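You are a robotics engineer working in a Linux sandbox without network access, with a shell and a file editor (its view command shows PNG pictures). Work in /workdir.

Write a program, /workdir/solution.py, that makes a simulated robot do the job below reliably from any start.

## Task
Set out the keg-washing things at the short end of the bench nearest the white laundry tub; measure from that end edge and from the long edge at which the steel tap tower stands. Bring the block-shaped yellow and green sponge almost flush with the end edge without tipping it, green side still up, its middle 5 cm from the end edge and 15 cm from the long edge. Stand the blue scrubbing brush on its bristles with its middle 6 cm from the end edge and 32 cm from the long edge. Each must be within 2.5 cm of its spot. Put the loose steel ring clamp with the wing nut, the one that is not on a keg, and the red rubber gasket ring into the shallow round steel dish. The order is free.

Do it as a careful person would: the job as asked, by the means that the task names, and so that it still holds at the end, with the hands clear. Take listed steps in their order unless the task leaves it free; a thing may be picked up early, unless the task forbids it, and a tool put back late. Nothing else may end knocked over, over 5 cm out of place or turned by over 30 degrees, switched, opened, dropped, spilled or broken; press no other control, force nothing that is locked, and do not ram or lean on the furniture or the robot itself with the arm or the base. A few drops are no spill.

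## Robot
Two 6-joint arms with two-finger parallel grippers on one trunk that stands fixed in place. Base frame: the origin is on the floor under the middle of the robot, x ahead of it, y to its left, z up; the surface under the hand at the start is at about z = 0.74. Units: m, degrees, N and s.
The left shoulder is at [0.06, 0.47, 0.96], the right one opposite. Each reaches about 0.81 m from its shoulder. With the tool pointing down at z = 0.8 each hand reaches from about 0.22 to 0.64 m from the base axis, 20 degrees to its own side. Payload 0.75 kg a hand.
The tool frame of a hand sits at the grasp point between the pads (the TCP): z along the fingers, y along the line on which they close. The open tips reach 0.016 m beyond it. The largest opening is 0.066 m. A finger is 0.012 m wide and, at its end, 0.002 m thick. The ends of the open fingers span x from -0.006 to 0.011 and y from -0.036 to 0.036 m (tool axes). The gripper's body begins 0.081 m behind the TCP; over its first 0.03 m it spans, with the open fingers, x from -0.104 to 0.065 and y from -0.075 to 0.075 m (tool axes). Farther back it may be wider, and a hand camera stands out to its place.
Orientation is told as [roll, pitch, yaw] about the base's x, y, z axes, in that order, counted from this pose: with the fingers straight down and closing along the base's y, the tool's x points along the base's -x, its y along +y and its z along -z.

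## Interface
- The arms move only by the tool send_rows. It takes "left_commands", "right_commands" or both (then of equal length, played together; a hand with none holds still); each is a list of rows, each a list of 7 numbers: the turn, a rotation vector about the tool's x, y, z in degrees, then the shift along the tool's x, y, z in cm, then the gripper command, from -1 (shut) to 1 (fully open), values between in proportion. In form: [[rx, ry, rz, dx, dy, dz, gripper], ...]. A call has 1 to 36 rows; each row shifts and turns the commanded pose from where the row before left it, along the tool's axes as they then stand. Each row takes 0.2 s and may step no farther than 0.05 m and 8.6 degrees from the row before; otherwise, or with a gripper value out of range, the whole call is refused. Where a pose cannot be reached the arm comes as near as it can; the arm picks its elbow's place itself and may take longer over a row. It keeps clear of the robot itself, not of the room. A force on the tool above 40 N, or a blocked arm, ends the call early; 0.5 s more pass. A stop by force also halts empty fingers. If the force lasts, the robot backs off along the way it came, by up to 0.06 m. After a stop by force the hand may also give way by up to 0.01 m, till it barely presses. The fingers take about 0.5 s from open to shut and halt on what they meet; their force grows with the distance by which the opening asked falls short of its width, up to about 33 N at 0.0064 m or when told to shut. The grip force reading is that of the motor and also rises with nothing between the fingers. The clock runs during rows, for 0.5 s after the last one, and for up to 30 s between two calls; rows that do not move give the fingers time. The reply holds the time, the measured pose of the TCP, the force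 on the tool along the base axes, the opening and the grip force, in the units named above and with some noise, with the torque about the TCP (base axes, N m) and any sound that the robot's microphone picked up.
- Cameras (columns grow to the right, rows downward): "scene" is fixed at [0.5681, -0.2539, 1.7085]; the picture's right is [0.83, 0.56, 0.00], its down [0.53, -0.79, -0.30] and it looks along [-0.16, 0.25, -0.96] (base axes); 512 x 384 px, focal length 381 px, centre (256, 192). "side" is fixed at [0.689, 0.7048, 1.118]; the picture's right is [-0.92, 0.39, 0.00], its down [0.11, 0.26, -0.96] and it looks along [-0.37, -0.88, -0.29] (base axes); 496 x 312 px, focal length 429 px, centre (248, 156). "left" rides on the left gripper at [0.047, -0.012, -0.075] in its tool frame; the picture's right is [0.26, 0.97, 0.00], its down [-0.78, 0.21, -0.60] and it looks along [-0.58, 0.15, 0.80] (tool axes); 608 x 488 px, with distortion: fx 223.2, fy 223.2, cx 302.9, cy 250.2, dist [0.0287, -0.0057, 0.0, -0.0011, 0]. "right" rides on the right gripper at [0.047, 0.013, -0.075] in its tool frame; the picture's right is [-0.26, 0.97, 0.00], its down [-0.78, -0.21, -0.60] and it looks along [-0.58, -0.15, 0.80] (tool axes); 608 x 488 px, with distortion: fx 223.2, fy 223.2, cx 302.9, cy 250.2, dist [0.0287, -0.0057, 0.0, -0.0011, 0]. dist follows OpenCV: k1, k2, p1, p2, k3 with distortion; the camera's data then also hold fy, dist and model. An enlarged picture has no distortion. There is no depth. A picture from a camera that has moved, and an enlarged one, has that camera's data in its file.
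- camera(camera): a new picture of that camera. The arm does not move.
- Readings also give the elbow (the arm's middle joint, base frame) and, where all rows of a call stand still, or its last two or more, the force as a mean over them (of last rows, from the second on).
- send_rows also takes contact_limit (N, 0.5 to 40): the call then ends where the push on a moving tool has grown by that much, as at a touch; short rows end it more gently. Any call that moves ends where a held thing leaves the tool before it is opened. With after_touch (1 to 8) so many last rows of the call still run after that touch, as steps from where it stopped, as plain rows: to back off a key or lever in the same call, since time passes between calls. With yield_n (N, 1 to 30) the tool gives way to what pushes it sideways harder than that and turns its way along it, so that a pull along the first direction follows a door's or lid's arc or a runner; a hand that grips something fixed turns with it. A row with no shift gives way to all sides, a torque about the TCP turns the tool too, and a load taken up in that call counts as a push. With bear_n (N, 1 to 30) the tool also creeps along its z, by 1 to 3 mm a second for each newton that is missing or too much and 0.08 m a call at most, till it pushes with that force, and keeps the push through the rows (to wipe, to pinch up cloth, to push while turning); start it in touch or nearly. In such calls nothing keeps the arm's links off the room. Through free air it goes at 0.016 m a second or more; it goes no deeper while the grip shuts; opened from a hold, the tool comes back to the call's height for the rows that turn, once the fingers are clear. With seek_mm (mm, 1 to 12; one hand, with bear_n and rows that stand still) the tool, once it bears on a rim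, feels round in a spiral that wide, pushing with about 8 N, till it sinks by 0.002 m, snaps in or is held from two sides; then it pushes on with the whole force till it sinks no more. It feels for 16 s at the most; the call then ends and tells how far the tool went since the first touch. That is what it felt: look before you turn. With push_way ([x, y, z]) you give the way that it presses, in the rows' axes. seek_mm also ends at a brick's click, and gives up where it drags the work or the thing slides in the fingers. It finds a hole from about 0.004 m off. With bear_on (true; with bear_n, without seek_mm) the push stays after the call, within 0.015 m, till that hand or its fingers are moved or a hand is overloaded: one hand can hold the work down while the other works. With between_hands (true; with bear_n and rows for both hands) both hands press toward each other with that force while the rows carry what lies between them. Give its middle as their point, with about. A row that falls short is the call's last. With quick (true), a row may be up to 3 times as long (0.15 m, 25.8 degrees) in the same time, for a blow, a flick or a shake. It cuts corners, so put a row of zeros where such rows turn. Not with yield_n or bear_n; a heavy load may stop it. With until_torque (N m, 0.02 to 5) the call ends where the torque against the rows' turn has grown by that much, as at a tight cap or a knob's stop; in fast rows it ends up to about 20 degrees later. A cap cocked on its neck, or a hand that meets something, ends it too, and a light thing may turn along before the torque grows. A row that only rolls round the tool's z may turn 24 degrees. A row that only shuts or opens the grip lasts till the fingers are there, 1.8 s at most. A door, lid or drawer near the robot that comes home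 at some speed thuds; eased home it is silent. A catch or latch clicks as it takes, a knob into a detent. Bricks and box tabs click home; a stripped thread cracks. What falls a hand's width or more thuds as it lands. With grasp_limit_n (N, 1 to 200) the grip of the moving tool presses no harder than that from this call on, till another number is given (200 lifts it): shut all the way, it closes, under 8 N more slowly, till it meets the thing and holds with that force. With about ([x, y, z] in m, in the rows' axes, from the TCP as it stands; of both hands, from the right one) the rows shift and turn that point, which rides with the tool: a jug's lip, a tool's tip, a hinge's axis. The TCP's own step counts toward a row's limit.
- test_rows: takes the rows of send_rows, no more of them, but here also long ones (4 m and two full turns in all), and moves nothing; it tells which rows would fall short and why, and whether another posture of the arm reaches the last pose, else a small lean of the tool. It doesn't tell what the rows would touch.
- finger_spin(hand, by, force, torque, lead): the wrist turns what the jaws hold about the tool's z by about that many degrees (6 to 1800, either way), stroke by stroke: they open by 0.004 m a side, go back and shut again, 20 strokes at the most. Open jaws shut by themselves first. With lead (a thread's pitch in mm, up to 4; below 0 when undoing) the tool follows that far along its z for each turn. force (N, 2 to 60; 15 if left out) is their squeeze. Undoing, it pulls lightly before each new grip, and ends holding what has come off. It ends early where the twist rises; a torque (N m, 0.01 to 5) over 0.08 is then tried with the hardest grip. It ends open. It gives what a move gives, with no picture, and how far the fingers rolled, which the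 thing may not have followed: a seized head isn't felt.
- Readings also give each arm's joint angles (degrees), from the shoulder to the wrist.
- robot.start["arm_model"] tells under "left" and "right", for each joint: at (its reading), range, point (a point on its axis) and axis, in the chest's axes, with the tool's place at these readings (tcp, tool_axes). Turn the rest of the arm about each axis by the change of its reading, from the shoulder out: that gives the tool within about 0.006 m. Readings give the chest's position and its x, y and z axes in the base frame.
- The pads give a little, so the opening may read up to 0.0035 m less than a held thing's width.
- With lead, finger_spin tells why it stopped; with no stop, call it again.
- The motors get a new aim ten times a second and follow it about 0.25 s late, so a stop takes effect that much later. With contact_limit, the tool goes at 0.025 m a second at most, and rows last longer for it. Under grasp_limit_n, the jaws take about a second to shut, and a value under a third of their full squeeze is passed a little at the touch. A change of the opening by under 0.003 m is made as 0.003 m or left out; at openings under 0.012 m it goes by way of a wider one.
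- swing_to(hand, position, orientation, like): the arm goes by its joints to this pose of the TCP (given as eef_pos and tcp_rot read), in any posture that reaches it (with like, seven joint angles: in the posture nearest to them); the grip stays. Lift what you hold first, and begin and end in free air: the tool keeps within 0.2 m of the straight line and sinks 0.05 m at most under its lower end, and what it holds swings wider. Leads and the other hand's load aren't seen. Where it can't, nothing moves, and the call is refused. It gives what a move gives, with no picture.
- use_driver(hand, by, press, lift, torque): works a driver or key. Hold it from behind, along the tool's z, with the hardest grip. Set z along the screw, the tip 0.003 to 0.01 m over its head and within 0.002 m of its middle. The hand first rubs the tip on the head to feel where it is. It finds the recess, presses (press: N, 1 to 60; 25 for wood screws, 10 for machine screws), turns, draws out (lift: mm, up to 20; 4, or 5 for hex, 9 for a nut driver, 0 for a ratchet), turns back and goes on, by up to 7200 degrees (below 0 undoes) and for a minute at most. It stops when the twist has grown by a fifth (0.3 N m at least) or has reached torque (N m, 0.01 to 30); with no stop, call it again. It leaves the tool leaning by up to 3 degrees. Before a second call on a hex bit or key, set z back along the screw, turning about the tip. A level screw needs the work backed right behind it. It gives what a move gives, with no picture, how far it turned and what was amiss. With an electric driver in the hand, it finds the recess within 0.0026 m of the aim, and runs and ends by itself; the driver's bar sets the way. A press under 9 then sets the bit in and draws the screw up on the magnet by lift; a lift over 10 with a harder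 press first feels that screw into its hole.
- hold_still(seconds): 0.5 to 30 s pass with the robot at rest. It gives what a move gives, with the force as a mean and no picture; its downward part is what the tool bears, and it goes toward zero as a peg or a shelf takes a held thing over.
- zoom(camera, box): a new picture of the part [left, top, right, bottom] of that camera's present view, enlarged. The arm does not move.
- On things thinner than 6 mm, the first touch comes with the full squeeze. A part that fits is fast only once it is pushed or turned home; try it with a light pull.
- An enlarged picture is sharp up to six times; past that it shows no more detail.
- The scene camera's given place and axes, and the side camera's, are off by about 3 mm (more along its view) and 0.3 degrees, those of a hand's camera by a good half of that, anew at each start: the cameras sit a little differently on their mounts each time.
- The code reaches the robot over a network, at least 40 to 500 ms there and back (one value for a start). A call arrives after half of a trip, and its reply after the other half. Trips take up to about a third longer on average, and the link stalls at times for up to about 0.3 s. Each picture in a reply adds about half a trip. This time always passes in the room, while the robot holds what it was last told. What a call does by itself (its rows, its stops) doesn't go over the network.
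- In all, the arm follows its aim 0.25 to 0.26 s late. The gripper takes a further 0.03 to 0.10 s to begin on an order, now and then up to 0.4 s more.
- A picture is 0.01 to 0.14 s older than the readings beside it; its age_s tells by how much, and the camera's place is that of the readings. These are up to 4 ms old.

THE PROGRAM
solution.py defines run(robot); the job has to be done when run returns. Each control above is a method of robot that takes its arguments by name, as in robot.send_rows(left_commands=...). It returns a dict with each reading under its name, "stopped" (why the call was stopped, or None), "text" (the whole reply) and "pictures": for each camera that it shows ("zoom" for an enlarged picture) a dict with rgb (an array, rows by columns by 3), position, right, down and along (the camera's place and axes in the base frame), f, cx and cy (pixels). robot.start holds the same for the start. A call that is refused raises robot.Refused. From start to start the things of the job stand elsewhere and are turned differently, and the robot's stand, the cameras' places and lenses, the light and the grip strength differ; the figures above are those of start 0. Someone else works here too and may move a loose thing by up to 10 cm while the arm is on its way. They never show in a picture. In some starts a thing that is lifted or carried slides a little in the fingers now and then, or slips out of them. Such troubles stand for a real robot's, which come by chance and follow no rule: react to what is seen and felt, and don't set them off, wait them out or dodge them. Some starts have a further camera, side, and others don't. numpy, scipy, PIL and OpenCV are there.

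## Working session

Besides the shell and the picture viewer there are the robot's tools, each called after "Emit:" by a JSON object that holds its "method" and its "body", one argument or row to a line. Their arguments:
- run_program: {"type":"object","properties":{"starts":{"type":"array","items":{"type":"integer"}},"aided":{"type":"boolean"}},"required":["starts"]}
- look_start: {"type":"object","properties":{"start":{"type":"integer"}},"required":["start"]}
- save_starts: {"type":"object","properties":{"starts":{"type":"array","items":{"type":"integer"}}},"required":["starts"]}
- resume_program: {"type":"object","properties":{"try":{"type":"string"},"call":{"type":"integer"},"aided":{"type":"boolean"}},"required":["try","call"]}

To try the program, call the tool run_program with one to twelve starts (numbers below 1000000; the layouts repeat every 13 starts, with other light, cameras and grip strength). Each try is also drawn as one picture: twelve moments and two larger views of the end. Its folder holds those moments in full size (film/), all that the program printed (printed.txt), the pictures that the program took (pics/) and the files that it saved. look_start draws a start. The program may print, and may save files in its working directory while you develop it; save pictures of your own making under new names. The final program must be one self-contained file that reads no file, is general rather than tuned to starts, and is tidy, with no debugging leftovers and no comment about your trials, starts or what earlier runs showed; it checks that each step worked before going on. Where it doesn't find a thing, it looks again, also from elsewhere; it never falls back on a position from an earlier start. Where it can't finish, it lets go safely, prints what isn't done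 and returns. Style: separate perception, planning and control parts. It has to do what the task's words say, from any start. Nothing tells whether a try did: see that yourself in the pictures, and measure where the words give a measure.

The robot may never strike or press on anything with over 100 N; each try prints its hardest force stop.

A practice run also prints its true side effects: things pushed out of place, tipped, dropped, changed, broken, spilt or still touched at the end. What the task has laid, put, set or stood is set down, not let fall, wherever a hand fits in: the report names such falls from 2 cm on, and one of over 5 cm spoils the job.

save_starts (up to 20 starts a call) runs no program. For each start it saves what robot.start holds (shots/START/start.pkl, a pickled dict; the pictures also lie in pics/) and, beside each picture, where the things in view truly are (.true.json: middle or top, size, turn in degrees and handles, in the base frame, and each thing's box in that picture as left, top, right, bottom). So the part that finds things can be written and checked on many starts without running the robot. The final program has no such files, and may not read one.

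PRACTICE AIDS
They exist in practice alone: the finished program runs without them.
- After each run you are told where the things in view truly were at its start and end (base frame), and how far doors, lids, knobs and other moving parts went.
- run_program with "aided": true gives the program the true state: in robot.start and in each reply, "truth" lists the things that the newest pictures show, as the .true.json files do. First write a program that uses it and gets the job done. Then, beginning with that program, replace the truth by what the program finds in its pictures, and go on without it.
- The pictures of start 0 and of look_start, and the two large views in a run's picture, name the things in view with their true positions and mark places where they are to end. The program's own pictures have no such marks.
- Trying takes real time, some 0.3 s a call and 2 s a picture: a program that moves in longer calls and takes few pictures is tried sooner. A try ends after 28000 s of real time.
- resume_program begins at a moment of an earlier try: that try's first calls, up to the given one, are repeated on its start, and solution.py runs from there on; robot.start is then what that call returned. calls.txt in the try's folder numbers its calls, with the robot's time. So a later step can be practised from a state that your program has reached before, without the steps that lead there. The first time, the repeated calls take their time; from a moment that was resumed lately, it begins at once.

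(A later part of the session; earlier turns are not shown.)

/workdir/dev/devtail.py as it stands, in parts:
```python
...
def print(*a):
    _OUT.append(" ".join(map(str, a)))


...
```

Emit:
{"method": "run_program", "body": {
  "starts": [200000,210010,220020,230030,240040,250050]
}}

```text
start 200000: the program ran to its end; ended at 253 s after 161 calls; force stops 0; side effects: none; picture: runs/030_start200000/film.png
truly, at the start (base frame, m): sponge middle [0.341, 0.281, 0.756]; bench top [0.55, -0.365, 0.74], turned 90.0 degrees; scrubbing brush middle [0.618, 0.172, 0.782], turned -180.0 degrees; spare clamp middle [0.334, -0.146, 0.749], turned 168.0 degrees; steel parts dish middle [0.556, 0.034, 0.76], turned 180.0 degrees; red spare gasket middle [0.398, 0.009, 0.742], turned 126.0 degrees; spare clamp swing bolt middle [0.287, -0.158, 0.75], turned to 0.1 degrees (shut 0.0, open 95.0); spare clamp jaw middle [0.329, -0.183, 0.749], turned to -0.1 degrees (shut 0.0, open 115.0); spare clamp wing nut middle [0.281, -0.188, 0.75], turned to 46.1 degrees (shut 0.0, open 2520.0); small keg clamp jaw middle [0.433, -0.299, 1.057], turned to -0.2 degrees (shut 0.0, open 115.0); small keg clamp wing nut middle [0.481, -0.291, 1.057], turned to 4.8 degrees (shut 0.0, open 2520.0); small keg cap middle [0.43, -0.321, 0.983], turned 90.0 degrees; small keg gas post middle [0.416, -0.312, 1.081], turned to 0.0 degrees (shut 0.0, open 180.0); small keg middle [0.43, -0.32, 0.898], turned 90.0 degrees; small keg clamp swing bolt middle [0.476, -0.322, 1.057], turned to 0.1 degrees (shut 0.0, open 95.0); small keg clamp middle [0.43, -0.337, 1.057], turned -8.0 degrees
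truly, at the end (base frame, m): sponge middle [0.42, 0.332, 0.756]; bench top [0.55, -0.365, 0.74], turned 90.0 degrees; scrubbing brush middle [0.597, 0.322, 0.782], turned 179.0 degrees; spare clamp middle [0.549, 0.068, 0.756], turned -156.0 degrees; steel parts dish middle [0.558, 0.039, 0.76], turned 179.0 degrees; red spare gasket middle [0.559, 0.058, 0.744], turned 112.0 degrees; small keg gas post middle [0.416, -0.312, 1.081], turned to 0.0 degrees (shut 0.0, open 180.0); small keg clamp jaw middle [0.433, -0.299, 1.057], turned to -0.2 degrees (shut 0.0, open 115.0); small keg clamp middle [0.43, -0.337, 1.057], turned -8.0 degrees; small keg cap middle [0.43, -0.321, 0.983], turned 90.0 degrees; small keg clamp wing nut middle [0.481, -0.291, 1.057], turned to 4.8 degrees (shut 0.0, open 2520.0); small keg clamp swing bolt middle [0.476, -0.322, 1.057], turned to 0.1 degrees (shut 0.0, open 95.0); small keg middle [0.43, -0.32, 0.898], turned 90.0 degrees
truly, parts that move: spare clamp swing bolt turns from 0 (shut) to 95 (open) degrees: 0.1 at the start, -0 to 0.1 on the way, -0 at the end; spare clamp jaw turns from 0 (shut) to 115 (open) degrees: -0.1 at the start, -0.1 to -0 on the way, -0 at the end; spare clamp wing nut turns from 0 (shut) to 2520 (open) degrees: 46.1 at the start, 46.1 to 46.9 on the way, 46.9 at the end; small keg clamp jaw turns from 0 (shut) to 115 (open) degrees: -0.2 at the start, -0.2 to -0.2 on the way, -0.2 at the end; small keg clamp wing nut turns from 0 (shut) to 2520 (open) degrees: 4.8 at the start, 4.8 to 4.8 on the way, 4.8 at the end; small keg gas post turns from 0 (shut) to 180 (open) degrees: 0 at the start, 0 to 0 on the way, 0 at the end; small keg clamp swing bolt turns from 0 (shut) to 95 (open) degrees: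 0.1 at the start, 0.1 to 0.1 on the way, 0.1 at the end; spare clamp washer slides from 0 (shut) to 10 (open) mm: 0.2 at the start, 0.2 to 0.2 on the way, 0.2 at the end
all done

start 210010: the program ran to its end; ended at 254 s after 159 calls; force stops 0; side effects: none; picture: runs/030_start210010/film.png
truly, at the start (base frame, m): sponge middle [0.341, 0.281, 0.756]; bench top [0.55, -0.365, 0.74], turned 90.0 degrees; scrubbing brush middle [0.618, 0.172, 0.782], turned -180.0 degrees; spare clamp middle [0.334, -0.146, 0.749], turned 168.0 degrees; steel parts dish middle [0.556, 0.034, 0.76], turned 180.0 degrees; red spare gasket middle [0.398, 0.009, 0.742], turned 126.0 degrees; small keg clamp jaw middle [0.433, -0.299, 1.057], turned to -0.2 degrees (shut 0.0, open 115.0); spare clamp swing bolt middle [0.287, -0.158, 0.75], turned to 0.1 degrees (shut 0.0, open 95.0); small keg clamp wing nut middle [0.481, -0.291, 1.057], turned to 4.8 degrees (shut 0.0, open 2520.0); small keg gas post middle [0.416, -0.312, 1.081], turned to 0.0 degrees (shut 0.0, open 180.0); spare clamp jaw middle [0.329, -0.183, 0.749], turned to -0.1 degrees (shut 0.0, open 115.0); small keg cap middle [0.43, -0.321, 0.983], turned 90.0 degrees; spare clamp wing nut middle [0.281, -0.188, 0.75], turned to 45.8 degrees (shut 0.0, open 2520.0); small keg clamp middle [0.43, -0.337, 1.057], turned -8.0 degrees; small keg middle [0.43, -0.32, 0.898], turned 90.0 degrees
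truly, at the end (base frame, m): sponge middle [0.423, 0.334, 0.756]; bench top [0.55, -0.365, 0.74], turned 90.0 degrees; scrubbing brush middle [0.595, 0.324, 0.782], turned 180.0 degrees; spare clamp middle [0.553, 0.065, 0.756], turned -164.0 degrees; steel parts dish middle [0.556, 0.037, 0.76], turned 179.0 degrees; red spare gasket middle [0.555, 0.056, 0.745], turned 112.0 degrees; small keg gas post middle [0.416, -0.312, 1.081], turned to 0.0 degrees (shut 0.0, open 180.0); small keg clamp jaw middle [0.433, -0.299, 1.057], turned to -0.2 degrees (shut 0.0, open 115.0); small keg clamp middle [0.43, -0.337, 1.057], turned -8.0 degrees; small keg cap middle [0.43, -0.321, 0.983], turned 90.0 degrees; small keg clamp wing nut middle [0.481, -0.291, 1.057], turned to 4.8 degrees (shut 0.0, open 2520.0); small keg middle [0.43, -0.32, 0.898], turned 90.0 degrees
truly, parts that move: small keg clamp jaw turns from 0 (shut) to 115 (open) degrees: -0.2 at the start, -0.2 to -0.2 on the way, -0.2 at the end; spare clamp swing bolt turns from 0 (shut) to 95 (open) degrees: 0.1 at the start, -0 to 0.1 on the way, -0 at the end; small keg clamp wing nut turns from 0 (shut) to 2520 (open) degrees: 4.8 at the start, 4.8 to 4.8 on the way, 4.8 at the end; small keg gas post turns from 0 (shut) to 180 (open) degrees: 0 at the start, 0 to 0 on the way, 0 at the end; spare clamp jaw turns from 0 (shut) to 115 (open) degrees: -0.1 at the start, -0.1 to -0 on the way, -0 at the end; spare clamp wing nut turns from 0 (shut) to 2520 (open) degrees: 45.8 at the start, 45.8 to 46.7 on the way, 46.7 at the end; spare clamp washer slides from 0 (shut) to 10 (open) mm: 0.2 at the start, 0.2 to 0.2 on the way, 0.2 at the end; kitchen scale tare button slides from 0 (shut) to 2 (open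) mm: -0 at the start, -0 to -0 on the way, -0 at the end
all done

start 220020: the program ran to its end; ended at 269 s after 165 calls; force stops 0; side effects: none; picture: runs/030_start220020/film.png
truly, at the start (base frame, m): sponge middle [0.341, 0.281, 0.756]; scrubbing brush middle [0.618, 0.172, 0.782], turned -180.0 degrees; spare clamp middle [0.334, -0.146, 0.749], turned 168.0 degrees; steel parts dish middle [0.556, 0.034, 0.76], turned 180.0 degrees; red spare gasket middle [0.398, 0.009, 0.742], turned 126.0 degrees; spare clamp swing bolt middle [0.287, -0.158, 0.75], turned to 0.1 degrees (shut 0.0, open 95.0); spare clamp jaw middle [0.329, -0.183, 0.749], turned to -0.1 degrees (shut 0.0, open 115.0); spare clamp wing nut middle [0.281, -0.188, 0.75], turned to 46.0 degrees (shut 0.0, open 2520.0); small keg clamp jaw middle [0.433, -0.299, 1.057], turned to -0.2 degrees (shut 0.0, open 115.0); small keg cap middle [0.43, -0.321, 0.983], turned 90.0 degrees; small keg clamp wing nut middle [0.481, -0.291, 1.057], turned to 4.8 degrees (shut 0.0, open 2520.0); small keg gas post middle [0.416, -0.312, 1.081], turned to 0.0 degrees (shut 0.0, open 180.0); small keg middle [0.43, -0.32, 0.898], turned 90.0 degrees; small keg clamp middle [0.43, -0.337, 1.057], turned -8.0 degrees; small keg clamp swing bolt middle [0.476, -0.322, 1.057], turned to 0.1 degrees (shut 0.0, open 95.0); small keg beer post middle [0.455, -0.348, 1.194], turned to 0.0 degrees (shut 0.0, open 180.0)
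truly, at the end (base frame, m): sponge middle [0.419, 0.334, 0.756]; scrubbing brush middle [0.594, 0.322, 0.782], turned 178.0 degrees; spare clamp middle [0.552, 0.062, 0.755], turned -164.0 degrees; steel parts dish middle [0.556, 0.033, 0.76], turned -179.0 degrees; red spare gasket middle [0.557, 0.036, 0.744], turned 97.0 degrees; small keg gas post middle [0.416, -0.312, 1.081], turned to 0.0 degrees (shut 0.0, open 180.0); small keg clamp jaw middle [0.433, -0.299, 1.057], turned to -0.2 degrees (shut 0.0, open 115.0); small keg clamp middle [0.43, -0.337, 1.057], turned -8.0 degrees; small keg cap middle [0.43, -0.321, 0.983], turned 90.0 degrees; small keg clamp wing nut middle [0.481, -0.291, 1.057], turned to 4.8 degrees (shut 0.0, open 2520.0); small keg clamp swing bolt middle [0.476, -0.322, 1.057], turned to 0.1 degrees (shut 0.0, open 95.0); small keg middle [0.43, -0.32, 0.898], turned 90.0 degrees; small keg beer post middle [0.455, -0.348, 1.194], turned to 0.0 degrees (shut 0.0, open 180.0)
truly, parts that move: spare clamp swing bolt turns from 0 (shut) to 95 (open) degrees: 0.1 at the start, -0 to 0.1 on the way, -0 at the end; spare clamp jaw turns from 0 (shut) to 115 (open) degrees: -0.1 at the start, -0.1 to -0 on the way, -0 at the end; spare clamp wing nut turns from 0 (shut) to 2520 (open) degrees: 46 at the start, 46 to 46.9 on the way, 46.9 at the end; small keg clamp jaw turns from 0 (shut) to 115 (open) degrees: -0.2 at the start, -0.2 to -0.2 on the way, -0.2 at the end; small keg clamp wing nut turns from 0 (shut) to 2520 (open) degrees: 4.8 at the start, 4.8 to 4.8 on the way, 4.8 at the end; small keg gas post turns from 0 (shut) to 180 (open) degrees: 0 at the start, 0 to 0 on the way, 0 at the end; small keg clamp swing bolt turns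 from 0 (shut) to 95 (open) degrees: 0.1 at the start, 0.1 to 0.1 on the way, 0.1 at the end; small keg beer post turns from 0 (shut) to 180 (open) degrees: 0 at the start, 0 to 0 on the way, 0 at the end
all done

start 230030: the program ran to its end; ended at 282 s after 162 calls; force stops 0; side effects: none; picture: runs/030_start230030/film.png
truly, at the start (base frame, m): sponge middle [0.341, 0.281, 0.756]; bench top [0.55, -0.365, 0.74], turned 90.0 degrees; scrubbing brush middle [0.618, 0.172, 0.782], turned -180.0 degrees; spare clamp middle [0.334, -0.146, 0.749], turned 168.0 degrees; steel parts dish middle [0.556, 0.034, 0.76], turned 180.0 degrees; red spare gasket middle [0.398, 0.009, 0.742], turned 126.0 degrees; spare clamp swing bolt middle [0.287, -0.158, 0.75], turned to 0.1 degrees (shut 0.0, open 95.0); spare clamp jaw middle [0.329, -0.183, 0.749], turned to -0.1 degrees (shut 0.0, open 115.0); spare clamp wing nut middle [0.281, -0.188, 0.75], turned to 46.0 degrees (shut 0.0, open 2520.0); small keg clamp jaw middle [0.433, -0.299, 1.057], turned to -0.2 degrees (shut 0.0, open 115.0); small keg clamp wing nut middle [0.481, -0.291, 1.057], turned to 4.8 degrees (shut 0.0, open 2520.0); small keg cap middle [0.43, -0.321, 0.983], turned 90.0 degrees; small keg gas post middle [0.416, -0.312, 1.081], turned to 0.0 degrees (shut 0.0, open 180.0); small keg middle [0.43, -0.32, 0.898], turned 90.0 degrees; small keg clamp middle [0.43, -0.337, 1.057], turned -8.0 degrees; small keg clamp swing bolt middle [0.476, -0.322, 1.057], turned to 0.1 degrees (shut 0.0, open 95.0)
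truly, at the end (base frame, m): sponge middle [0.421, 0.328, 0.756]; bench top [0.55, -0.365, 0.74], turned 90.0 degrees; scrubbing brush middle [0.591, 0.323, 0.782], turned 180.0 degrees; spare clamp middle [0.547, 0.062, 0.756], turned -160.0 degrees; steel parts dish middle [0.554, 0.032, 0.76], turned -180.0 degrees; red spare gasket middle [0.551, 0.053, 0.744], turned 116.0 degrees; small keg gas post middle [0.416, -0.312, 1.081], turned to 0.0 degrees (shut 0.0, open 180.0); small keg clamp jaw middle [0.433, -0.299, 1.057], turned to -0.2 degrees (shut 0.0, open 115.0); small keg clamp middle [0.43, -0.337, 1.057], turned -8.0 degrees; small keg cap middle [0.43, -0.321, 0.983], turned 90.0 degrees; small keg clamp wing nut middle [0.481, -0.291, 1.057], turned to 4.8 degrees (shut 0.0, open 2520.0); small keg clamp swing bolt middle [0.476, -0.322, 1.057], turned to 0.1 degrees (shut 0.0, open 95.0); small keg middle [0.43, -0.32, 0.898], turned 90.0 degrees
truly, parts that move: spare clamp swing bolt turns from 0 (shut) to 95 (open) degrees: 0.1 at the start, -0 to 0.1 on the way, -0 at the end; spare clamp jaw turns from 0 (shut) to 115 (open) degrees: -0.1 at the start, -0.1 to -0 on the way, -0 at the end; spare clamp wing nut turns from 0 (shut) to 2520 (open) degrees: 46 at the start, 46 to 47 on the way, 47 at the end; small keg clamp jaw turns from 0 (shut) to 115 (open) degrees: -0.2 at the start, -0.2 to -0.2 on the way, -0.2 at the end; small keg clamp wing nut turns from 0 (shut) to 2520 (open) degrees: 4.8 at the start, 4.8 to 4.8 on the way, 4.8 at the end; small keg gas post turns from 0 (shut) to 180 (open) degrees: 0 at the start, 0 to 0 on the way, 0 at the end; small keg clamp swing bolt turns from 0 (shut) to 95 (open) degrees: 0.1 at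 the start, 0.1 to 0.1 on the way, 0.1 at the end; spare clamp washer slides from 0 (shut) to 10 (open) mm: 0.2 at the start, 0.2 to 0.2 on the way, 0.2 at the end
all done

start 240040: the program ran to its end; ended at 302 s after 167 calls; force stops 0; side effects: none; picture: runs/030_start240040/film.png
truly, at the start (base frame, m): sponge middle [0.341, 0.281, 0.756]; bench top [0.55, -0.365, 0.74], turned 90.0 degrees; scrubbing brush middle [0.618, 0.172, 0.782], turned -180.0 degrees; spare clamp middle [0.334, -0.146, 0.749], turned 168.0 degrees; steel parts dish middle [0.556, 0.034, 0.76], turned 180.0 degrees; red spare gasket middle [0.398, 0.009, 0.742], turned 126.0 degrees; small keg clamp jaw middle [0.433, -0.299, 1.057], turned to -0.2 degrees (shut 0.0, open 115.0); small keg clamp wing nut middle [0.481, -0.291, 1.057], turned to 4.8 degrees (shut 0.0, open 2520.0); small keg gas post middle [0.416, -0.312, 1.081], turned to 0.0 degrees (shut 0.0, open 180.0); spare clamp swing bolt middle [0.287, -0.158, 0.75], turned to 0.1 degrees (shut 0.0, open 95.0); small keg cap middle [0.43, -0.321, 0.983], turned 90.0 degrees; spare clamp jaw middle [0.329, -0.183, 0.749], turned to -0.1 degrees (shut 0.0, open 115.0); spare clamp wing nut middle [0.281, -0.188, 0.75], turned to 46.1 degrees (shut 0.0, open 2520.0); small keg clamp middle [0.43, -0.337, 1.057], turned -8.0 degrees; small keg middle [0.43, -0.32, 0.898], turned 90.0 degrees
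truly, at the end (base frame, m): sponge middle [0.421, 0.33, 0.756]; bench top [0.55, -0.365, 0.74], turned 90.0 degrees; scrubbing brush middle [0.594, 0.323, 0.782], turned 178.0 degrees; spare clamp middle [0.546, 0.063, 0.756], turned -154.0 degrees; steel parts dish middle [0.556, 0.033, 0.76], turned 180.0 degrees; red spare gasket middle [0.558, 0.052, 0.744], turned 120.0 degrees; small keg gas post middle [0.416, -0.312, 1.081], turned to 0.0 degrees (shut 0.0, open 180.0); small keg clamp jaw middle [0.433, -0.299, 1.057], turned to -0.2 degrees (shut 0.0, open 115.0); small keg clamp middle [0.43, -0.337, 1.057], turned -8.0 degrees; small keg cap middle [0.43, -0.321, 0.983], turned 90.0 degrees; small keg clamp wing nut middle [0.481, -0.291, 1.057], turned to 4.8 degrees (shut 0.0, open 2520.0); small keg middle [0.43, -0.32, 0.898], turned 90.0 degrees
truly, parts that move: small keg clamp jaw turns from 0 (shut) to 115 (open) degrees: -0.2 at the start, -0.2 to -0.2 on the way, -0.2 at the end; small keg clamp wing nut turns from 0 (shut) to 2520 (open) degrees: 4.8 at the start, 4.8 to 4.8 on the way, 4.8 at the end; small keg gas post turns from 0 (shut) to 180 (open) degrees: 0 at the start, 0 to 0 on the way, 0 at the end; spare clamp swing bolt turns from 0 (shut) to 95 (open) degrees: 0.1 at the start, -0 to 0.1 on the way, -0 at the end; spare clamp jaw turns from 0 (shut) to 115 (open) degrees: -0.1 at the start, -0.1 to -0 on the way, -0 at the end; spare clamp wing nut turns from 0 (shut) to 2520 (open) degrees: 46.1 at the start, 46.1 to 47 on the way, 47 at the end; spare clamp washer slides from 0 (shut) to 10 (open) mm: 0.2 at the start, 0.2 to 0.2 on the way, 0.2 at the end; kitchen scale tare button slides from 0 (shut) to 2 (open) mm: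 -0 at the start, -0 to -0 on the way, -0 at the end
gasket: the gasket is not where it was
all done

start 250050: the program ran to its end; ended at 285 s after 159 calls; force stops 0; side effects: none; picture: runs/030_start250050/film.png
truly, at the start (base frame, m): sponge middle [0.341, 0.281, 0.756]; bench top [0.55, -0.365, 0.74], turned 90.0 degrees; scrubbing brush middle [0.618, 0.172, 0.782], turned -180.0 degrees; spare clamp middle [0.334, -0.146, 0.749], turned 168.0 degrees; steel parts dish middle [0.556, 0.034, 0.76], turned 180.0 degrees; red spare gasket middle [0.398, 0.009, 0.742], turned 126.0 degrees; small keg clamp jaw middle [0.433, -0.299, 1.057], turned to -0.2 degrees (shut 0.0, open 115.0); small keg clamp wing nut middle [0.481, -0.291, 1.057], turned to 4.8 degrees (shut 0.0, open 2520.0); small keg gas post middle [0.417, -0.312, 1.081], turned to 0.0 degrees (shut 0.0, open 180.0); small keg cap middle [0.43, -0.321, 0.983], turned 90.0 degrees; spare clamp swing bolt middle [0.287, -0.157, 0.75], turned to 0.1 degrees (shut 0.0, open 95.0); spare clamp jaw middle [0.329, -0.183, 0.749], turned to -0.1 degrees (shut 0.0, open 115.0); spare clamp wing nut middle [0.281, -0.188, 0.75], turned to 45.8 degrees (shut 0.0, open 2520.0); small keg clamp middle [0.43, -0.336, 1.057], turned -8.0 degrees; small keg middle [0.43, -0.32, 0.898], turned 90.0 degrees; small keg beer post middle [0.455, -0.348, 1.194], turned to 0.0 degrees (shut 0.0, open 180.0)
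truly, at the end (base frame, m): sponge middle [0.421, 0.334, 0.756]; bench top [0.55, -0.365, 0.74], turned 90.0 degrees; scrubbing brush middle [0.595, 0.321, 0.782], turned 179.0 degrees; spare clamp middle [0.547, 0.061, 0.756], turned -161.0 degrees; steel parts dish middle [0.552, 0.032, 0.76], turned -180.0 degrees; red spare gasket middle [0.546, 0.051, 0.745], turned 113.0 degrees; small keg gas post middle [0.417, -0.312, 1.081], turned to 0.0 degrees (shut 0.0, open 180.0); small keg clamp jaw middle [0.433, -0.299, 1.057], turned to -0.2 degrees (shut 0.0, open 115.0); small keg clamp middle [0.43, -0.336, 1.057], turned -8.0 degrees; small keg cap middle [0.43, -0.321, 0.983], turned 90.0 degrees; small keg clamp wing nut middle [0.481, -0.291, 1.057], turned to 4.8 degrees (shut 0.0, open 2520.0); small keg middle [0.43, -0.32, 0.898], turned 90.0 degrees; small keg beer post middle [0.455, -0.348, 1.194], turned to 0.0 degrees (shut 0.0, open 180.0)
truly, parts that move: small keg clamp jaw turns from 0 (shut) to 115 (open) degrees: -0.2 at the start, -0.2 to -0.2 on the way, -0.2 at the end; small keg clamp wing nut turns from 0 (shut) to 2520 (open) degrees: 4.8 at the start, 4.8 to 4.8 on the way, 4.8 at the end; small keg gas post turns from 0 (shut) to 180 (open) degrees: 0 at the start, 0 to 0 on the way, 0 at the end; spare clamp swing bolt turns from 0 (shut) to 95 (open) degrees: 0.1 at the start, -0 to 0.1 on the way, -0 at the end; spare clamp jaw turns from 0 (shut) to 115 (open) degrees: -0.1 at the start, -0.1 to -0 on the way, -0 at the end; spare clamp wing nut turns from 0 (shut) to 2520 (open) degrees: 45.8 at the start, 45.8 to 46.7 on the way, 46.7 at the end; small keg beer post turns from 0 (shut) to 180 (open) degrees: 0 at the start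, 0 to 0 on the way, 0 at the end; spare clamp washer slides from 0 (shut) to 10 (open) mm: 0.2 at the start, 0.2 to 0.2 on the way, 0.2 at the end
all done
```

```bash
cd /workdir && python -c "
s=[300001+1301*k for k in range(13)]
print([(x,x%13) for x in s])"
```

```text
[(300001, 0), (301302, 1), (302603, 2), (303904, 3), (305205, 4), (306506, 5), (307807, 6), (309108, 7), (310409, 8), (311710, 9), (313011, 10), (314312, 11), (315613, 12)]
```

Emit:
{"method": "run_program", "body": {
  "starts": [300001,301302,302603,303904,305205,306506,307807,309108,311710,313011,314312,315613]
}}

```text
start 300001: the program ran to its end; ended at 366 s after 200 calls; force stops 0; side effects: none; picture: runs/031_start300001/film.png
truly, at the start (base frame, m): sponge middle [0.38, 0.103, 0.756]; bench top [0.55, -0.515, 0.74], turned 90.0 degrees; scrubbing brush middle [0.598, 0.057, 0.782], turned -180.0 degrees; spare clamp middle [0.35, -0.29, 0.749], turned 163.0 degrees; steel parts dish middle [0.626, -0.151, 0.76], turned -105.0 degrees; red spare gasket middle [0.438, -0.214, 0.742], turned 58.0 degrees; spare clamp swing bolt middle [0.302, -0.298, 0.75], turned to 0.1 degrees (shut 0.0, open 95.0); spare clamp jaw middle [0.341, -0.327, 0.749], turned to -0.1 degrees (shut 0.0, open 115.0); spare clamp wing nut middle [0.293, -0.327, 0.75], turned to 46.0 degrees (shut 0.0, open 2520.0); small keg clamp jaw middle [0.433, -0.449, 1.057], turned to -0.2 degrees (shut 0.0, open 115.0); small keg gas post middle [0.416, -0.462, 1.081], turned to 0.0 degrees (shut 0.0, open 180.0); small keg clamp wing nut middle [0.481, -0.441, 1.057], turned to 4.8 degrees (shut 0.0, open 2520.0); small keg cap middle [0.43, -0.471, 0.983], turned 90.0 degrees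; small keg clamp middle [0.43, -0.487, 1.057], turned -8.0 degrees; small keg clamp swing bolt middle [0.476, -0.472, 1.057], turned to 0.1 degrees (shut 0.0, open 95.0); small keg middle [0.43, -0.47, 0.898], turned 90.0 degrees
truly, at the end (base frame, m): sponge middle [0.413, 0.184, 0.756]; bench top [0.55, -0.515, 0.74], turned 90.0 degrees; scrubbing brush middle [0.593, 0.172, 0.782], turned 180.0 degrees; spare clamp middle [0.595, -0.133, 0.756], turned -124.0 degrees; steel parts dish middle [0.619, -0.152, 0.76], turned -106.0 degrees; red spare gasket middle [0.593, -0.144, 0.744], turned 146.0 degrees; small keg gas post middle [0.416, -0.462, 1.081], turned to 0.0 degrees (shut 0.0, open 180.0); small keg clamp jaw middle [0.433, -0.449, 1.057], turned to -0.2 degrees (shut 0.0, open 115.0); small keg cap middle [0.43, -0.471, 0.983], turned 90.0 degrees; small keg clamp middle [0.43, -0.487, 1.057], turned -8.0 degrees; small keg clamp wing nut middle [0.481, -0.441, 1.057], turned to 4.8 degrees (shut 0.0, open 2520.0); small keg clamp swing bolt middle [0.476, -0.472, 1.057], turned to 0.1 degrees (shut 0.0, open 95.0); small keg middle [0.43, -0.47, 0.898], turned 90.0 degrees
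truly, parts that move: spare clamp swing bolt turns from 0 (shut) to 95 (open) degrees: 0.1 at the start, -0 to 0.1 on the way, -0 at the end; spare clamp jaw turns from 0 (shut) to 115 (open) degrees: -0.1 at the start, -0.1 to -0 on the way, -0 at the end; spare clamp wing nut turns from 0 (shut) to 2520 (open) degrees: 46 at the start, 46 to 47 on the way, 47 at the end; small keg clamp jaw turns from 0 (shut) to 115 (open) degrees: -0.2 at the start, -0.2 to -0.2 on the way, -0.2 at the end; small keg gas post turns from 0 (shut) to 180 (open) degrees: 0 at the start, 0 to 0 on the way, 0 at the end; small keg clamp wing nut turns from 0 (shut) to 2520 (open) degrees: 4.8 at the start, 4.8 to 4.8 on the way, 4.8 at the end; small keg clamp swing bolt turns from 0 (shut) to 95 (open) degrees: 0.1 at the start, 0.1 to 0.1 on the way, 0.1 at the end; spare clamp washer slides from 0 (shut) to 10 (open) mm: 0.2 at the start, 0.2 to 0.2 on the way, 0.2 at the end
gasket: the gasket is not where it was
clamp: the right hand lost what it held
clamp: the right hand lost what it held
all done

start 301302: the program ran to its end; ended at 213 s after 131 calls; force stops 0; side effects: none; picture: runs/031_start301302/film.png
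truly, at the start (base frame, m): sponge middle [0.397, 0.13, 0.756]; bench top [0.55, -0.465, 0.74], turned 90.0 degrees; scrubbing brush middle [0.59, 0.116, 0.782], turned -180.0 degrees; spare clamp middle [0.319, -0.114, 0.749], turned 172.0 degrees; steel parts dish middle [0.596, -0.095, 0.76], turned 10.0 degrees; red spare gasket middle [0.426, -0.132, 0.742], turned 159.0 degrees; spare clamp swing bolt middle [0.273, -0.129, 0.749], turned to 0.1 degrees (shut 0.0, open 95.0); spare clamp jaw middle [0.317, -0.152, 0.749], turned to -0.1 degrees (shut 0.0, open 115.0); spare clamp wing nut middle [0.269, -0.159, 0.749], turned to 46.0 degrees (shut 0.0, open 2520.0); small keg clamp jaw middle [0.433, -0.399, 1.057], turned to -0.2 degrees (shut 0.0, open 115.0); small keg gas post middle [0.417, -0.412, 1.081], turned to 0.0 degrees (shut 0.0, open 180.0); small keg clamp wing nut middle [0.481, -0.391, 1.057], turned to 4.7 degrees (shut 0.0, open 2520.0); small keg cap middle [0.43, -0.421, 0.983], turned 90.0 degrees; small keg clamp middle [0.43, -0.436, 1.057], turned -8.0 degrees; small keg clamp swing bolt middle [0.476, -0.421, 1.057], turned to 0.1 degrees (shut 0.0, open 95.0); small keg middle [0.43, -0.42, 0.898], turned 90.0 degrees
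truly, at the end (base frame, m): sponge middle [0.42, 0.231, 0.756]; bench top [0.55, -0.465, 0.74], turned 90.0 degrees; scrubbing brush middle [0.595, 0.222, 0.782], turned 179.0 degrees; spare clamp middle [0.613, -0.113, 0.753], turned 49.0 degrees; steel parts dish middle [0.596, -0.091, 0.76], turned 10.0 degrees; red spare gasket middle [0.574, -0.089, 0.745], turned -176.0 degrees; small keg gas post middle [0.417, -0.412, 1.081], turned to 0.0 degrees (shut 0.0, open 180.0); small keg clamp jaw middle [0.433, -0.399, 1.057], turned to -0.2 degrees (shut 0.0, open 115.0); small keg cap middle [0.43, -0.421, 0.983], turned 90.0 degrees; small keg clamp middle [0.43, -0.436, 1.057], turned -8.0 degrees; small keg clamp wing nut middle [0.481, -0.391, 1.057], turned to 4.7 degrees (shut 0.0, open 2520.0); small keg clamp swing bolt middle [0.476, -0.421, 1.057], turned to 0.1 degrees (shut 0.0, open 95.0); small keg middle [0.43, -0.42, 0.898], turned 90.0 degrees; small keg beer post middle [0.455, -0.448, 1.194], turned to 0.0 degrees (shut 0.0, open 180.0)
truly, parts that move: spare clamp swing bolt turns from 0 (shut) to 95 (open) degrees: 0.1 at the start, -0 to 0.1 on the way, -0 at the end; spare clamp jaw turns from 0 (shut) to 115 (open) degrees: -0.1 at the start, -0.1 to -0 on the way, -0 at the end; spare clamp wing nut turns from 0 (shut) to 2520 (open) degrees: 46 at the start, 46 to 46.9 on the way, 46.9 at the end; small keg clamp jaw turns from 0 (shut) to 115 (open) degrees: -0.2 at the start, -0.2 to -0.2 on the way, -0.2 at the end; small keg gas post turns from 0 (shut) to 180 (open) degrees: 0 at the start, 0 to 0 on the way, 0 at the end; small keg clamp wing nut turns from 0 (shut) to 2520 (open) degrees: 4.7 at the start, 4.7 to 4.7 on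 the way, 4.7 at the end; small keg clamp swing bolt turns from 0 (shut) to 95 (open) degrees: 0.1 at the start, 0.1 to 0.1 on the way, 0.1 at the end; dial turns from 0 (shut) to 355 (open) degrees: 0 at the start, 0 to 0 on the way, 0 at the end
all done

start 302603: the program ran to its end; ended at 270 s after 140 calls; force stops 0; side effects: none; picture: runs/031_start302603/film.png
truly, at the start (base frame, m): sponge middle [0.42, 0.146, 0.756]; bench top [0.55, -0.465, 0.74], turned 90.0 degrees; scrubbing brush middle [0.573, 0.105, 0.782], turned -180.0 degrees; spare clamp middle [0.35, -0.145, 0.749], turned -164.0 degrees; steel parts dish middle [0.585, -0.073, 0.76], turned -174.0 degrees; red spare gasket middle [0.334, -0.011, 0.742], turned 57.0 degrees; spare clamp swing bolt middle [0.314, -0.178, 0.75], turned to 0.1 degrees (shut 0.0, open 95.0); spare clamp wing nut middle [0.322, -0.208, 0.75], turned to 46.0 degrees (shut 0.0, open 2520.0); spare clamp jaw middle [0.363, -0.181, 0.749], turned to -0.1 degrees (shut 0.0, open 115.0); small keg clamp jaw middle [0.433, -0.399, 1.057], turned to -0.2 degrees (shut 0.0, open 115.0); small keg gas post middle [0.416, -0.412, 1.081], turned to 0.0 degrees (shut 0.0, open 180.0); small keg clamp wing nut middle [0.481, -0.391, 1.057], turned to 4.7 degrees (shut 0.0, open 2520.0); small keg cap middle [0.43, -0.421, 0.983], turned 90.0 degrees; small keg clamp middle [0.43, -0.437, 1.057], turned -8.0 degrees; small keg middle [0.43, -0.42, 0.898], turned 90.0 degrees
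truly, at the end (base frame, m): sponge middle [0.423, 0.231, 0.756]; bench top [0.55, -0.465, 0.74], turned 90.0 degrees; scrubbing brush middle [0.596, 0.222, 0.782], turned 180.0 degrees; spare clamp middle [0.557, -0.06, 0.755], turned -108.0 degrees; steel parts dish middle [0.584, -0.072, 0.76], turned -174.0 degrees; red spare gasket middle [0.566, -0.079, 0.744], turned 48.0 degrees; small keg gas post middle [0.416, -0.412, 1.081], turned to 0.0 degrees (shut 0.0, open 180.0); small keg clamp jaw middle [0.433, -0.399, 1.057], turned to -0.2 degrees (shut 0.0, open 115.0); small keg cap middle [0.43, -0.421, 0.983], turned 90.0 degrees; small keg clamp middle [0.43, -0.437, 1.057], turned -8.0 degrees; small keg clamp wing nut middle [0.481, -0.391, 1.057], turned to 4.7 degrees (shut 0.0, open 2520.0); small keg middle [0.43, -0.42, 0.898], turned 90.0 degrees
truly, parts that move: spare clamp swing bolt turns from 0 (shut) to 95 (open) degrees: 0.1 at the start, -0 to 0.1 on the way, -0 at the end; spare clamp wing nut turns from 0 (shut) to 2520 (open) degrees: 46 at the start, 46 to 47.1 on the way, 47.1 at the end; spare clamp jaw turns from 0 (shut) to 115 (open) degrees: -0.1 at the start, -0.1 to -0 on the way, -0 at the end; small keg clamp jaw turns from 0 (shut) to 115 (open) degrees: -0.2 at the start, -0.2 to -0.2 on the way, -0.2 at the end; small keg gas post turns from 0 (shut) to 180 (open) degrees: 0 at the start, 0 to 0 on the way, 0 at the end; small keg clamp wing nut turns from 0 (shut) to 2520 (open) degrees: 4.7 at the start, 4.7 to 4.7 on the way, 4.7 at the end; dial turns from 0 (shut) to 355 (open) degrees: 0 at the start, 0 to 0 on the way, 0 at the end; kitchen scale tare button slides from 0 (shut) to 2 (open) mm: -0 at the start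, -0 to -0 on the way, -0 at the end
all done

start 303904: the program ran to its end; ended at 243 s after 154 calls; force stops 0; side effects: none; picture: runs/031_start303904/film.png
truly, at the start (base frame, m): sponge middle [0.327, 0.14, 0.756]; scrubbing brush middle [0.541, 0.093, 0.782], turned -180.0 degrees; spare clamp middle [0.329, -0.162, 0.749], turned -135.0 degrees; steel parts dish middle [0.521, -0.248, 0.76], turned -1.0 degrees; red spare gasket middle [0.326, -0.097, 0.742], turned -47.0 degrees; spare clamp jaw middle [0.357, -0.187, 0.749], turned to -0.1 degrees (shut 0.0, open 115.0); spare clamp swing bolt middle [0.313, -0.208, 0.75], turned to 0.1 degrees (shut 0.0, open 95.0); spare clamp wing nut middle [0.335, -0.23, 0.75], turned to 45.7 degrees (shut 0.0, open 2520.0); small keg clamp jaw middle [0.433, -0.449, 1.057], turned to -0.2 degrees (shut 0.0, open 115.0); small keg clamp wing nut middle [0.481, -0.441, 1.057], turned to 4.7 degrees (shut 0.0, open 2520.0); small keg gas post middle [0.416, -0.462, 1.081], turned to 0.0 degrees (shut 0.0, open 180.0); small keg cap middle [0.43, -0.471, 0.983], turned 90.0 degrees; small keg clamp swing bolt middle [0.476, -0.472, 1.057], turned to 0.1 degrees (shut 0.0, open 95.0); small keg clamp middle [0.43, -0.487, 1.057], turned -8.0 degrees; small keg middle [0.43, -0.47, 0.898], turned 90.0 degrees
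truly, at the end (base frame, m): sponge middle [0.417, 0.185, 0.756]; scrubbing brush middle [0.596, 0.172, 0.782], turned -180.0 degrees; spare clamp middle [0.489, -0.236, 0.753], turned -104.0 degrees; steel parts dish middle [0.519, -0.247, 0.76], turned -1.0 degrees; red spare gasket middle [0.517, -0.245, 0.744], turned -43.0 degrees; small keg gas post middle [0.416, -0.462, 1.081], turned to 0.0 degrees (shut 0.0, open 180.0); small keg clamp jaw middle [0.433, -0.449, 1.057], turned to -0.2 degrees (shut 0.0, open 115.0); small keg cap middle [0.43, -0.471, 0.983], turned 90.0 degrees; small keg clamp middle [0.43, -0.487, 1.057], turned -8.0 degrees; small keg clamp wing nut middle [0.481, -0.441, 1.057], turned to 4.7 degrees (shut 0.0, open 2520.0); small keg clamp swing bolt middle [0.476, -0.472, 1.057], turned to 0.1 degrees (shut 0.0, open 95.0); small keg middle [0.43, -0.47, 0.898], turned 90.0 degrees
truly, parts that move: spare clamp jaw turns from 0 (shut) to 115 (open) degrees: -0.1 at the start, -0.1 to -0 on the way, -0 at the end; spare clamp swing bolt turns from 0 (shut) to 95 (open) degrees: 0.1 at the start, -0 to 0.1 on the way, -0 at the end; spare clamp wing nut turns from 0 (shut) to 2520 (open) degrees: 45.7 at the start, 45.7 to 46.4 on the way, 46.4 at the end; small keg clamp jaw turns from 0 (shut) to 115 (open) degrees: -0.2 at the start, -0.2 to -0.2 on the way, -0.2 at the end; small keg clamp wing nut turns from 0 (shut) to 2520 (open) degrees: 4.7 at the start, 4.7 to 4.7 on the way, 4.7 at the end; small keg gas post turns from 0 (shut) to 180 (open) degrees: 0 at the start, 0 to 0 on the way, 0 at the end; small keg clamp swing bolt turns from 0 (shut) to 95 (open) degrees: 0.1 at the start, 0.1 to 0.1 on the way, 0.1 at the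 end; spare clamp washer slides from 0 (shut) to 10 (open) mm: 0.2 at the start, 0.2 to 0.2 on the way, 0.2 at the end
all done

start 305205: the program ran to its end; ended at 303 s after 158 calls; force stops 0; side effects: none; picture: runs/031_start305205/film.png
truly, at the start (base frame, m): sponge middle [0.362, 0.158, 0.756]; bench top [0.55, -0.465, 0.74], turned 90.0 degrees; scrubbing brush middle [0.59, 0.073, 0.782], turned -180.0 degrees; spare clamp middle [0.356, -0.257, 0.749], turned 8.0 degrees; steel parts dish middle [0.614, -0.17, 0.76], turned 167.0 degrees; red spare gasket middle [0.36, -0.052, 0.742], turned -127.0 degrees; spare clamp wing nut middle [0.392, -0.2, 0.75], turned to 45.8 degrees (shut 0.0, open 2520.0); spare clamp washer middle [0.395, -0.218, 0.75], slid to 0.0002 (shut 0.0, open 0.01); spare clamp swing bolt middle [0.396, -0.23, 0.75], turned to 0.1 degrees (shut 0.0, open 95.0); spare clamp jaw middle [0.348, -0.22, 0.749], turned to -0.1 degrees (shut 0.0, open 115.0); small keg clamp jaw middle [0.433, -0.399, 1.057], turned to -0.2 degrees (shut 0.0, open 115.0); small keg clamp wing nut middle [0.481, -0.391, 1.057], turned to 4.7 degrees (shut 0.0, open 2520.0); small keg cap middle [0.43, -0.421, 0.983], turned 90.0 degrees; small keg gas post middle [0.416, -0.412, 1.081], turned to 0.0 degrees (shut 0.0, open 180.0); small keg middle [0.43, -0.42, 0.898], turned 90.0 degrees; small keg clamp swing bolt middle [0.476, -0.422, 1.057], turned to 0.1 degrees (shut 0.0, open 95.0)
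truly, at the end (base frame, m): sponge middle [0.424, 0.234, 0.756]; bench top [0.55, -0.465, 0.74], turned 90.0 degrees; scrubbing brush middle [0.598, 0.226, 0.782], turned 179.0 degrees; spare clamp middle [0.591, -0.197, 0.754], turned -13.0 degrees; steel parts dish middle [0.603, -0.169, 0.76], turned 166.0 degrees; red spare gasket middle [0.583, -0.171, 0.744], turned -137.0 degrees; small keg gas post middle [0.416, -0.412, 1.081], turned to 0.0 degrees (shut 0.0, open 180.0); small keg clamp jaw middle [0.433, -0.399, 1.057], turned to -0.2 degrees (shut 0.0, open 115.0); small keg cap middle [0.43, -0.421, 0.983], turned 90.0 degrees; small keg clamp middle [0.43, -0.437, 1.057], turned -8.0 degrees; small keg clamp wing nut middle [0.481, -0.391, 1.057], turned to 4.7 degrees (shut 0.0, open 2520.0); small keg clamp swing bolt middle [0.476, -0.422, 1.057], turned to 0.1 degrees (shut 0.0, open 95.0); small keg middle [0.43, -0.42, 0.898], turned 90.0 degrees
truly, parts that move: spare clamp wing nut turns from 0 (shut) to 2520 (open) degrees: 45.8 at the start, 45.8 to 46.7 on the way, 46.7 at the end; spare clamp washer slides from 0 (shut) to 10 (open) mm: 0.2 at the start, 0.2 to 0.2 on the way, 0.2 at the end; spare clamp swing bolt turns from 0 (shut) to 95 (open) degrees: 0.1 at the start, -0 to 0.1 on the way, -0 at the end; spare clamp jaw turns from 0 (shut) to 115 (open) degrees: -0.1 at the start, -0.1 to -0 on the way, -0 at the end; small keg clamp jaw turns from 0 (shut) to 115 (open) degrees: -0.2 at the start, -0.2 to -0.2 on the way, -0.2 at the end; small keg clamp wing nut turns from 0 (shut) to 2520 (open) degrees: 4.7 at the start, 4.7 to 4.7 on the way, 4.7 at the end; small keg gas post turns from 0 (shut) to 180 (open) degrees: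 0 at the start, 0 to 0 on the way, 0 at the end; small keg clamp swing bolt turns from 0 (shut) to 95 (open) degrees: 0.1 at the start, 0.1 to 0.1 on the way, 0.1 at the end
all done

start 306506: the program ran to its end; ended at 255 s after 142 calls; force stops 0; side effects: none; picture: runs/031_start306506/film.png
truly, at the start (base frame, m): sponge middle [0.467, 0.125, 0.756]; bench top [0.55, -0.465, 0.74], turned 90.0 degrees; scrubbing brush middle [0.642, 0.112, 0.782], turned -180.0 degrees; spare clamp middle [0.388, -0.093, 0.749], turned 166.0 degrees; steel parts dish middle [0.6, -0.067, 0.76], turned -145.0 degrees; red spare gasket middle [0.301, 0.043, 0.742], turned -118.0 degrees; spare clamp swing bolt middle [0.341, -0.103, 0.75], turned to 0.1 degrees (shut 0.0, open 95.0); spare clamp wing nut middle [0.333, -0.133, 0.75], turned to 45.8 degrees (shut 0.0, open 2520.0); spare clamp jaw middle [0.382, -0.13, 0.749], turned to -0.1 degrees (shut 0.0, open 115.0); small keg clamp jaw middle [0.433, -0.399, 1.057], turned to -0.2 degrees (shut 0.0, open 115.0); small keg gas post middle [0.416, -0.412, 1.081], turned to 0.0 degrees (shut 0.0, open 180.0); small keg clamp wing nut middle [0.481, -0.391, 1.057], turned to 4.8 degrees (shut 0.0, open 2520.0); small keg cap middle [0.43, -0.421, 0.983], turned 90.0 degrees; small keg clamp middle [0.43, -0.437, 1.057], turned -8.0 degrees; small keg clamp swing bolt middle [0.476, -0.422, 1.057], turned to 0.1 degrees (shut 0.0, open 95.0); small keg middle [0.43, -0.42, 0.898], turned 90.0 degrees
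truly, at the end (base frame, m): sponge middle [0.423, 0.233, 0.756]; bench top [0.55, -0.465, 0.74], turned 90.0 degrees; scrubbing brush middle [0.6, 0.22, 0.782], turned 180.0 degrees; spare clamp middle [0.612, -0.082, 0.754], turned 53.0 degrees; steel parts dish middle [0.597, -0.063, 0.76], turned -149.0 degrees; red spare gasket middle [0.577, -0.052, 0.744], turned -112.0 degrees; small keg gas post middle [0.416, -0.412, 1.081], turned to 0.0 degrees (shut 0.0, open 180.0); small keg clamp jaw middle [0.433, -0.399, 1.057], turned to -0.2 degrees (shut 0.0, open 115.0); small keg cap middle [0.43, -0.421, 0.983], turned 90.0 degrees; small keg clamp middle [0.43, -0.437, 1.057], turned -8.0 degrees; small keg clamp wing nut middle [0.481, -0.391, 1.057], turned to 4.8 degrees (shut 0.0, open 2520.0); small keg clamp swing bolt middle [0.476, -0.422, 1.057], turned to 0.1 degrees (shut 0.0, open 95.0); small keg middle [0.43, -0.42, 0.898], turned 90.0 degrees
truly, parts that move: spare clamp swing bolt turns from 0 (shut) to 95 (open) degrees: 0.1 at the start, -0 to 0.1 on the way, -0 at the end; spare clamp wing nut turns from 0 (shut) to 2520 (open) degrees: 45.8 at the start, 45.8 to 46.6 on the way, 46.6 at the end; spare clamp jaw turns from 0 (shut) to 115 (open) degrees: -0.1 at the start, -0.1 to -0 on the way, -0 at the end; small keg clamp jaw turns from 0 (shut) to 115 (open) degrees: -0.2 at the start, -0.2 to -0.2 on the way, -0.2 at the end; small keg gas post turns from 0 (shut) to 180 (open) degrees: 0 at the start, 0 to 0 on the way, 0 at the end; small keg clamp wing nut turns from 0 (shut) to 2520 (open) degrees: 4.8 at the start, 4.8 to 4.8 on the way, 4.8 at the end; small keg clamp swing bolt turns from 0 (shut) to 95 (open) degrees: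 0.1 at the start, 0.1 to 0.1 on the way, 0.1 at the end; spare clamp washer slides from 0 (shut) to 10 (open) mm: 0.2 at the start, 0.2 to 0.2 on the way, 0.2 at the end
all done

start 307807: the program ran to its end; ended at 342 s after 183 calls; force stops 0; side effects: none; picture: runs/031_start307807/film.png
truly, at the start (base frame, m): sponge middle [0.383, 0.184, 0.756]; bench top [0.55, -0.465, 0.74], turned 90.0 degrees; scrubbing brush middle [0.627, 0.124, 0.782], turned -180.0 degrees; spare clamp middle [0.345, -0.205, 0.749], turned 79.0 degrees; steel parts dish middle [0.572, -0.203, 0.76], turned 173.0 degrees; red spare gasket middle [0.366, -0.051, 0.742], turned 179.0 degrees; small keg clamp jaw middle [0.433, -0.399, 1.057], turned to -0.2 degrees (shut 0.0, open 115.0); spare clamp washer middle [0.321, -0.156, 0.75], slid to 0.0002 (shut 0.0, open 0.01); spare clamp swing bolt middle [0.333, -0.158, 0.75], turned to 0.1 degrees (shut 0.0, open 95.0); spare clamp wing nut middle [0.303, -0.152, 0.75], turned to 45.9 degrees (shut 0.0, open 2520.0); small keg gas post middle [0.416, -0.412, 1.081], turned to 0.0 degrees (shut 0.0, open 180.0); small keg clamp wing nut middle [0.481, -0.391, 1.057], turned to 4.8 degrees (shut 0.0, open 2520.0); spare clamp jaw middle [0.308, -0.201, 0.749], turned to -0.1 degrees (shut 0.0, open 115.0); small keg cap middle [0.43, -0.421, 0.983], turned 90.0 degrees; small keg clamp washer middle [0.478, -0.41, 1.057], slid to 0.0001 (shut 0.0, open 0.01); small keg clamp middle [0.43, -0.437, 1.057], turned -8.0 degrees
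truly, at the end (base frame, m): sponge middle [0.421, 0.23, 0.756]; bench top [0.55, -0.465, 0.74], turned 90.0 degrees; scrubbing brush middle [0.595, 0.217, 0.782], turned 179.0 degrees; spare clamp middle [0.538, -0.213, 0.753], turned -53.0 degrees; steel parts dish middle [0.565, -0.198, 0.76], turned 171.0 degrees; red spare gasket middle [0.56, -0.177, 0.744], turned 167.0 degrees; small keg gas post middle [0.416, -0.412, 1.081], turned to 0.0 degrees (shut 0.0, open 180.0); small keg clamp jaw middle [0.433, -0.399, 1.057], turned to -0.2 degrees (shut 0.0, open 115.0); small keg cap middle [0.43, -0.421, 0.983], turned 90.0 degrees; small keg clamp middle [0.43, -0.437, 1.057], turned -8.0 degrees; small keg clamp wing nut middle [0.481, -0.391, 1.057], turned to 4.8 degrees (shut 0.0, open 2520.0); small keg clamp washer middle [0.478, -0.41, 1.057], slid to 0.0001 (shut 0.0, open 0.01); small keg clamp swing bolt middle [0.476, -0.422, 1.057], turned to 0.1 degrees (shut 0.0, open 95.0); small keg middle [0.43, -0.42, 0.898], turned 90.0 degrees; small keg beer post middle [0.455, -0.448, 1.194], turned to 0.0 degrees (shut 0.0, open 180.0)
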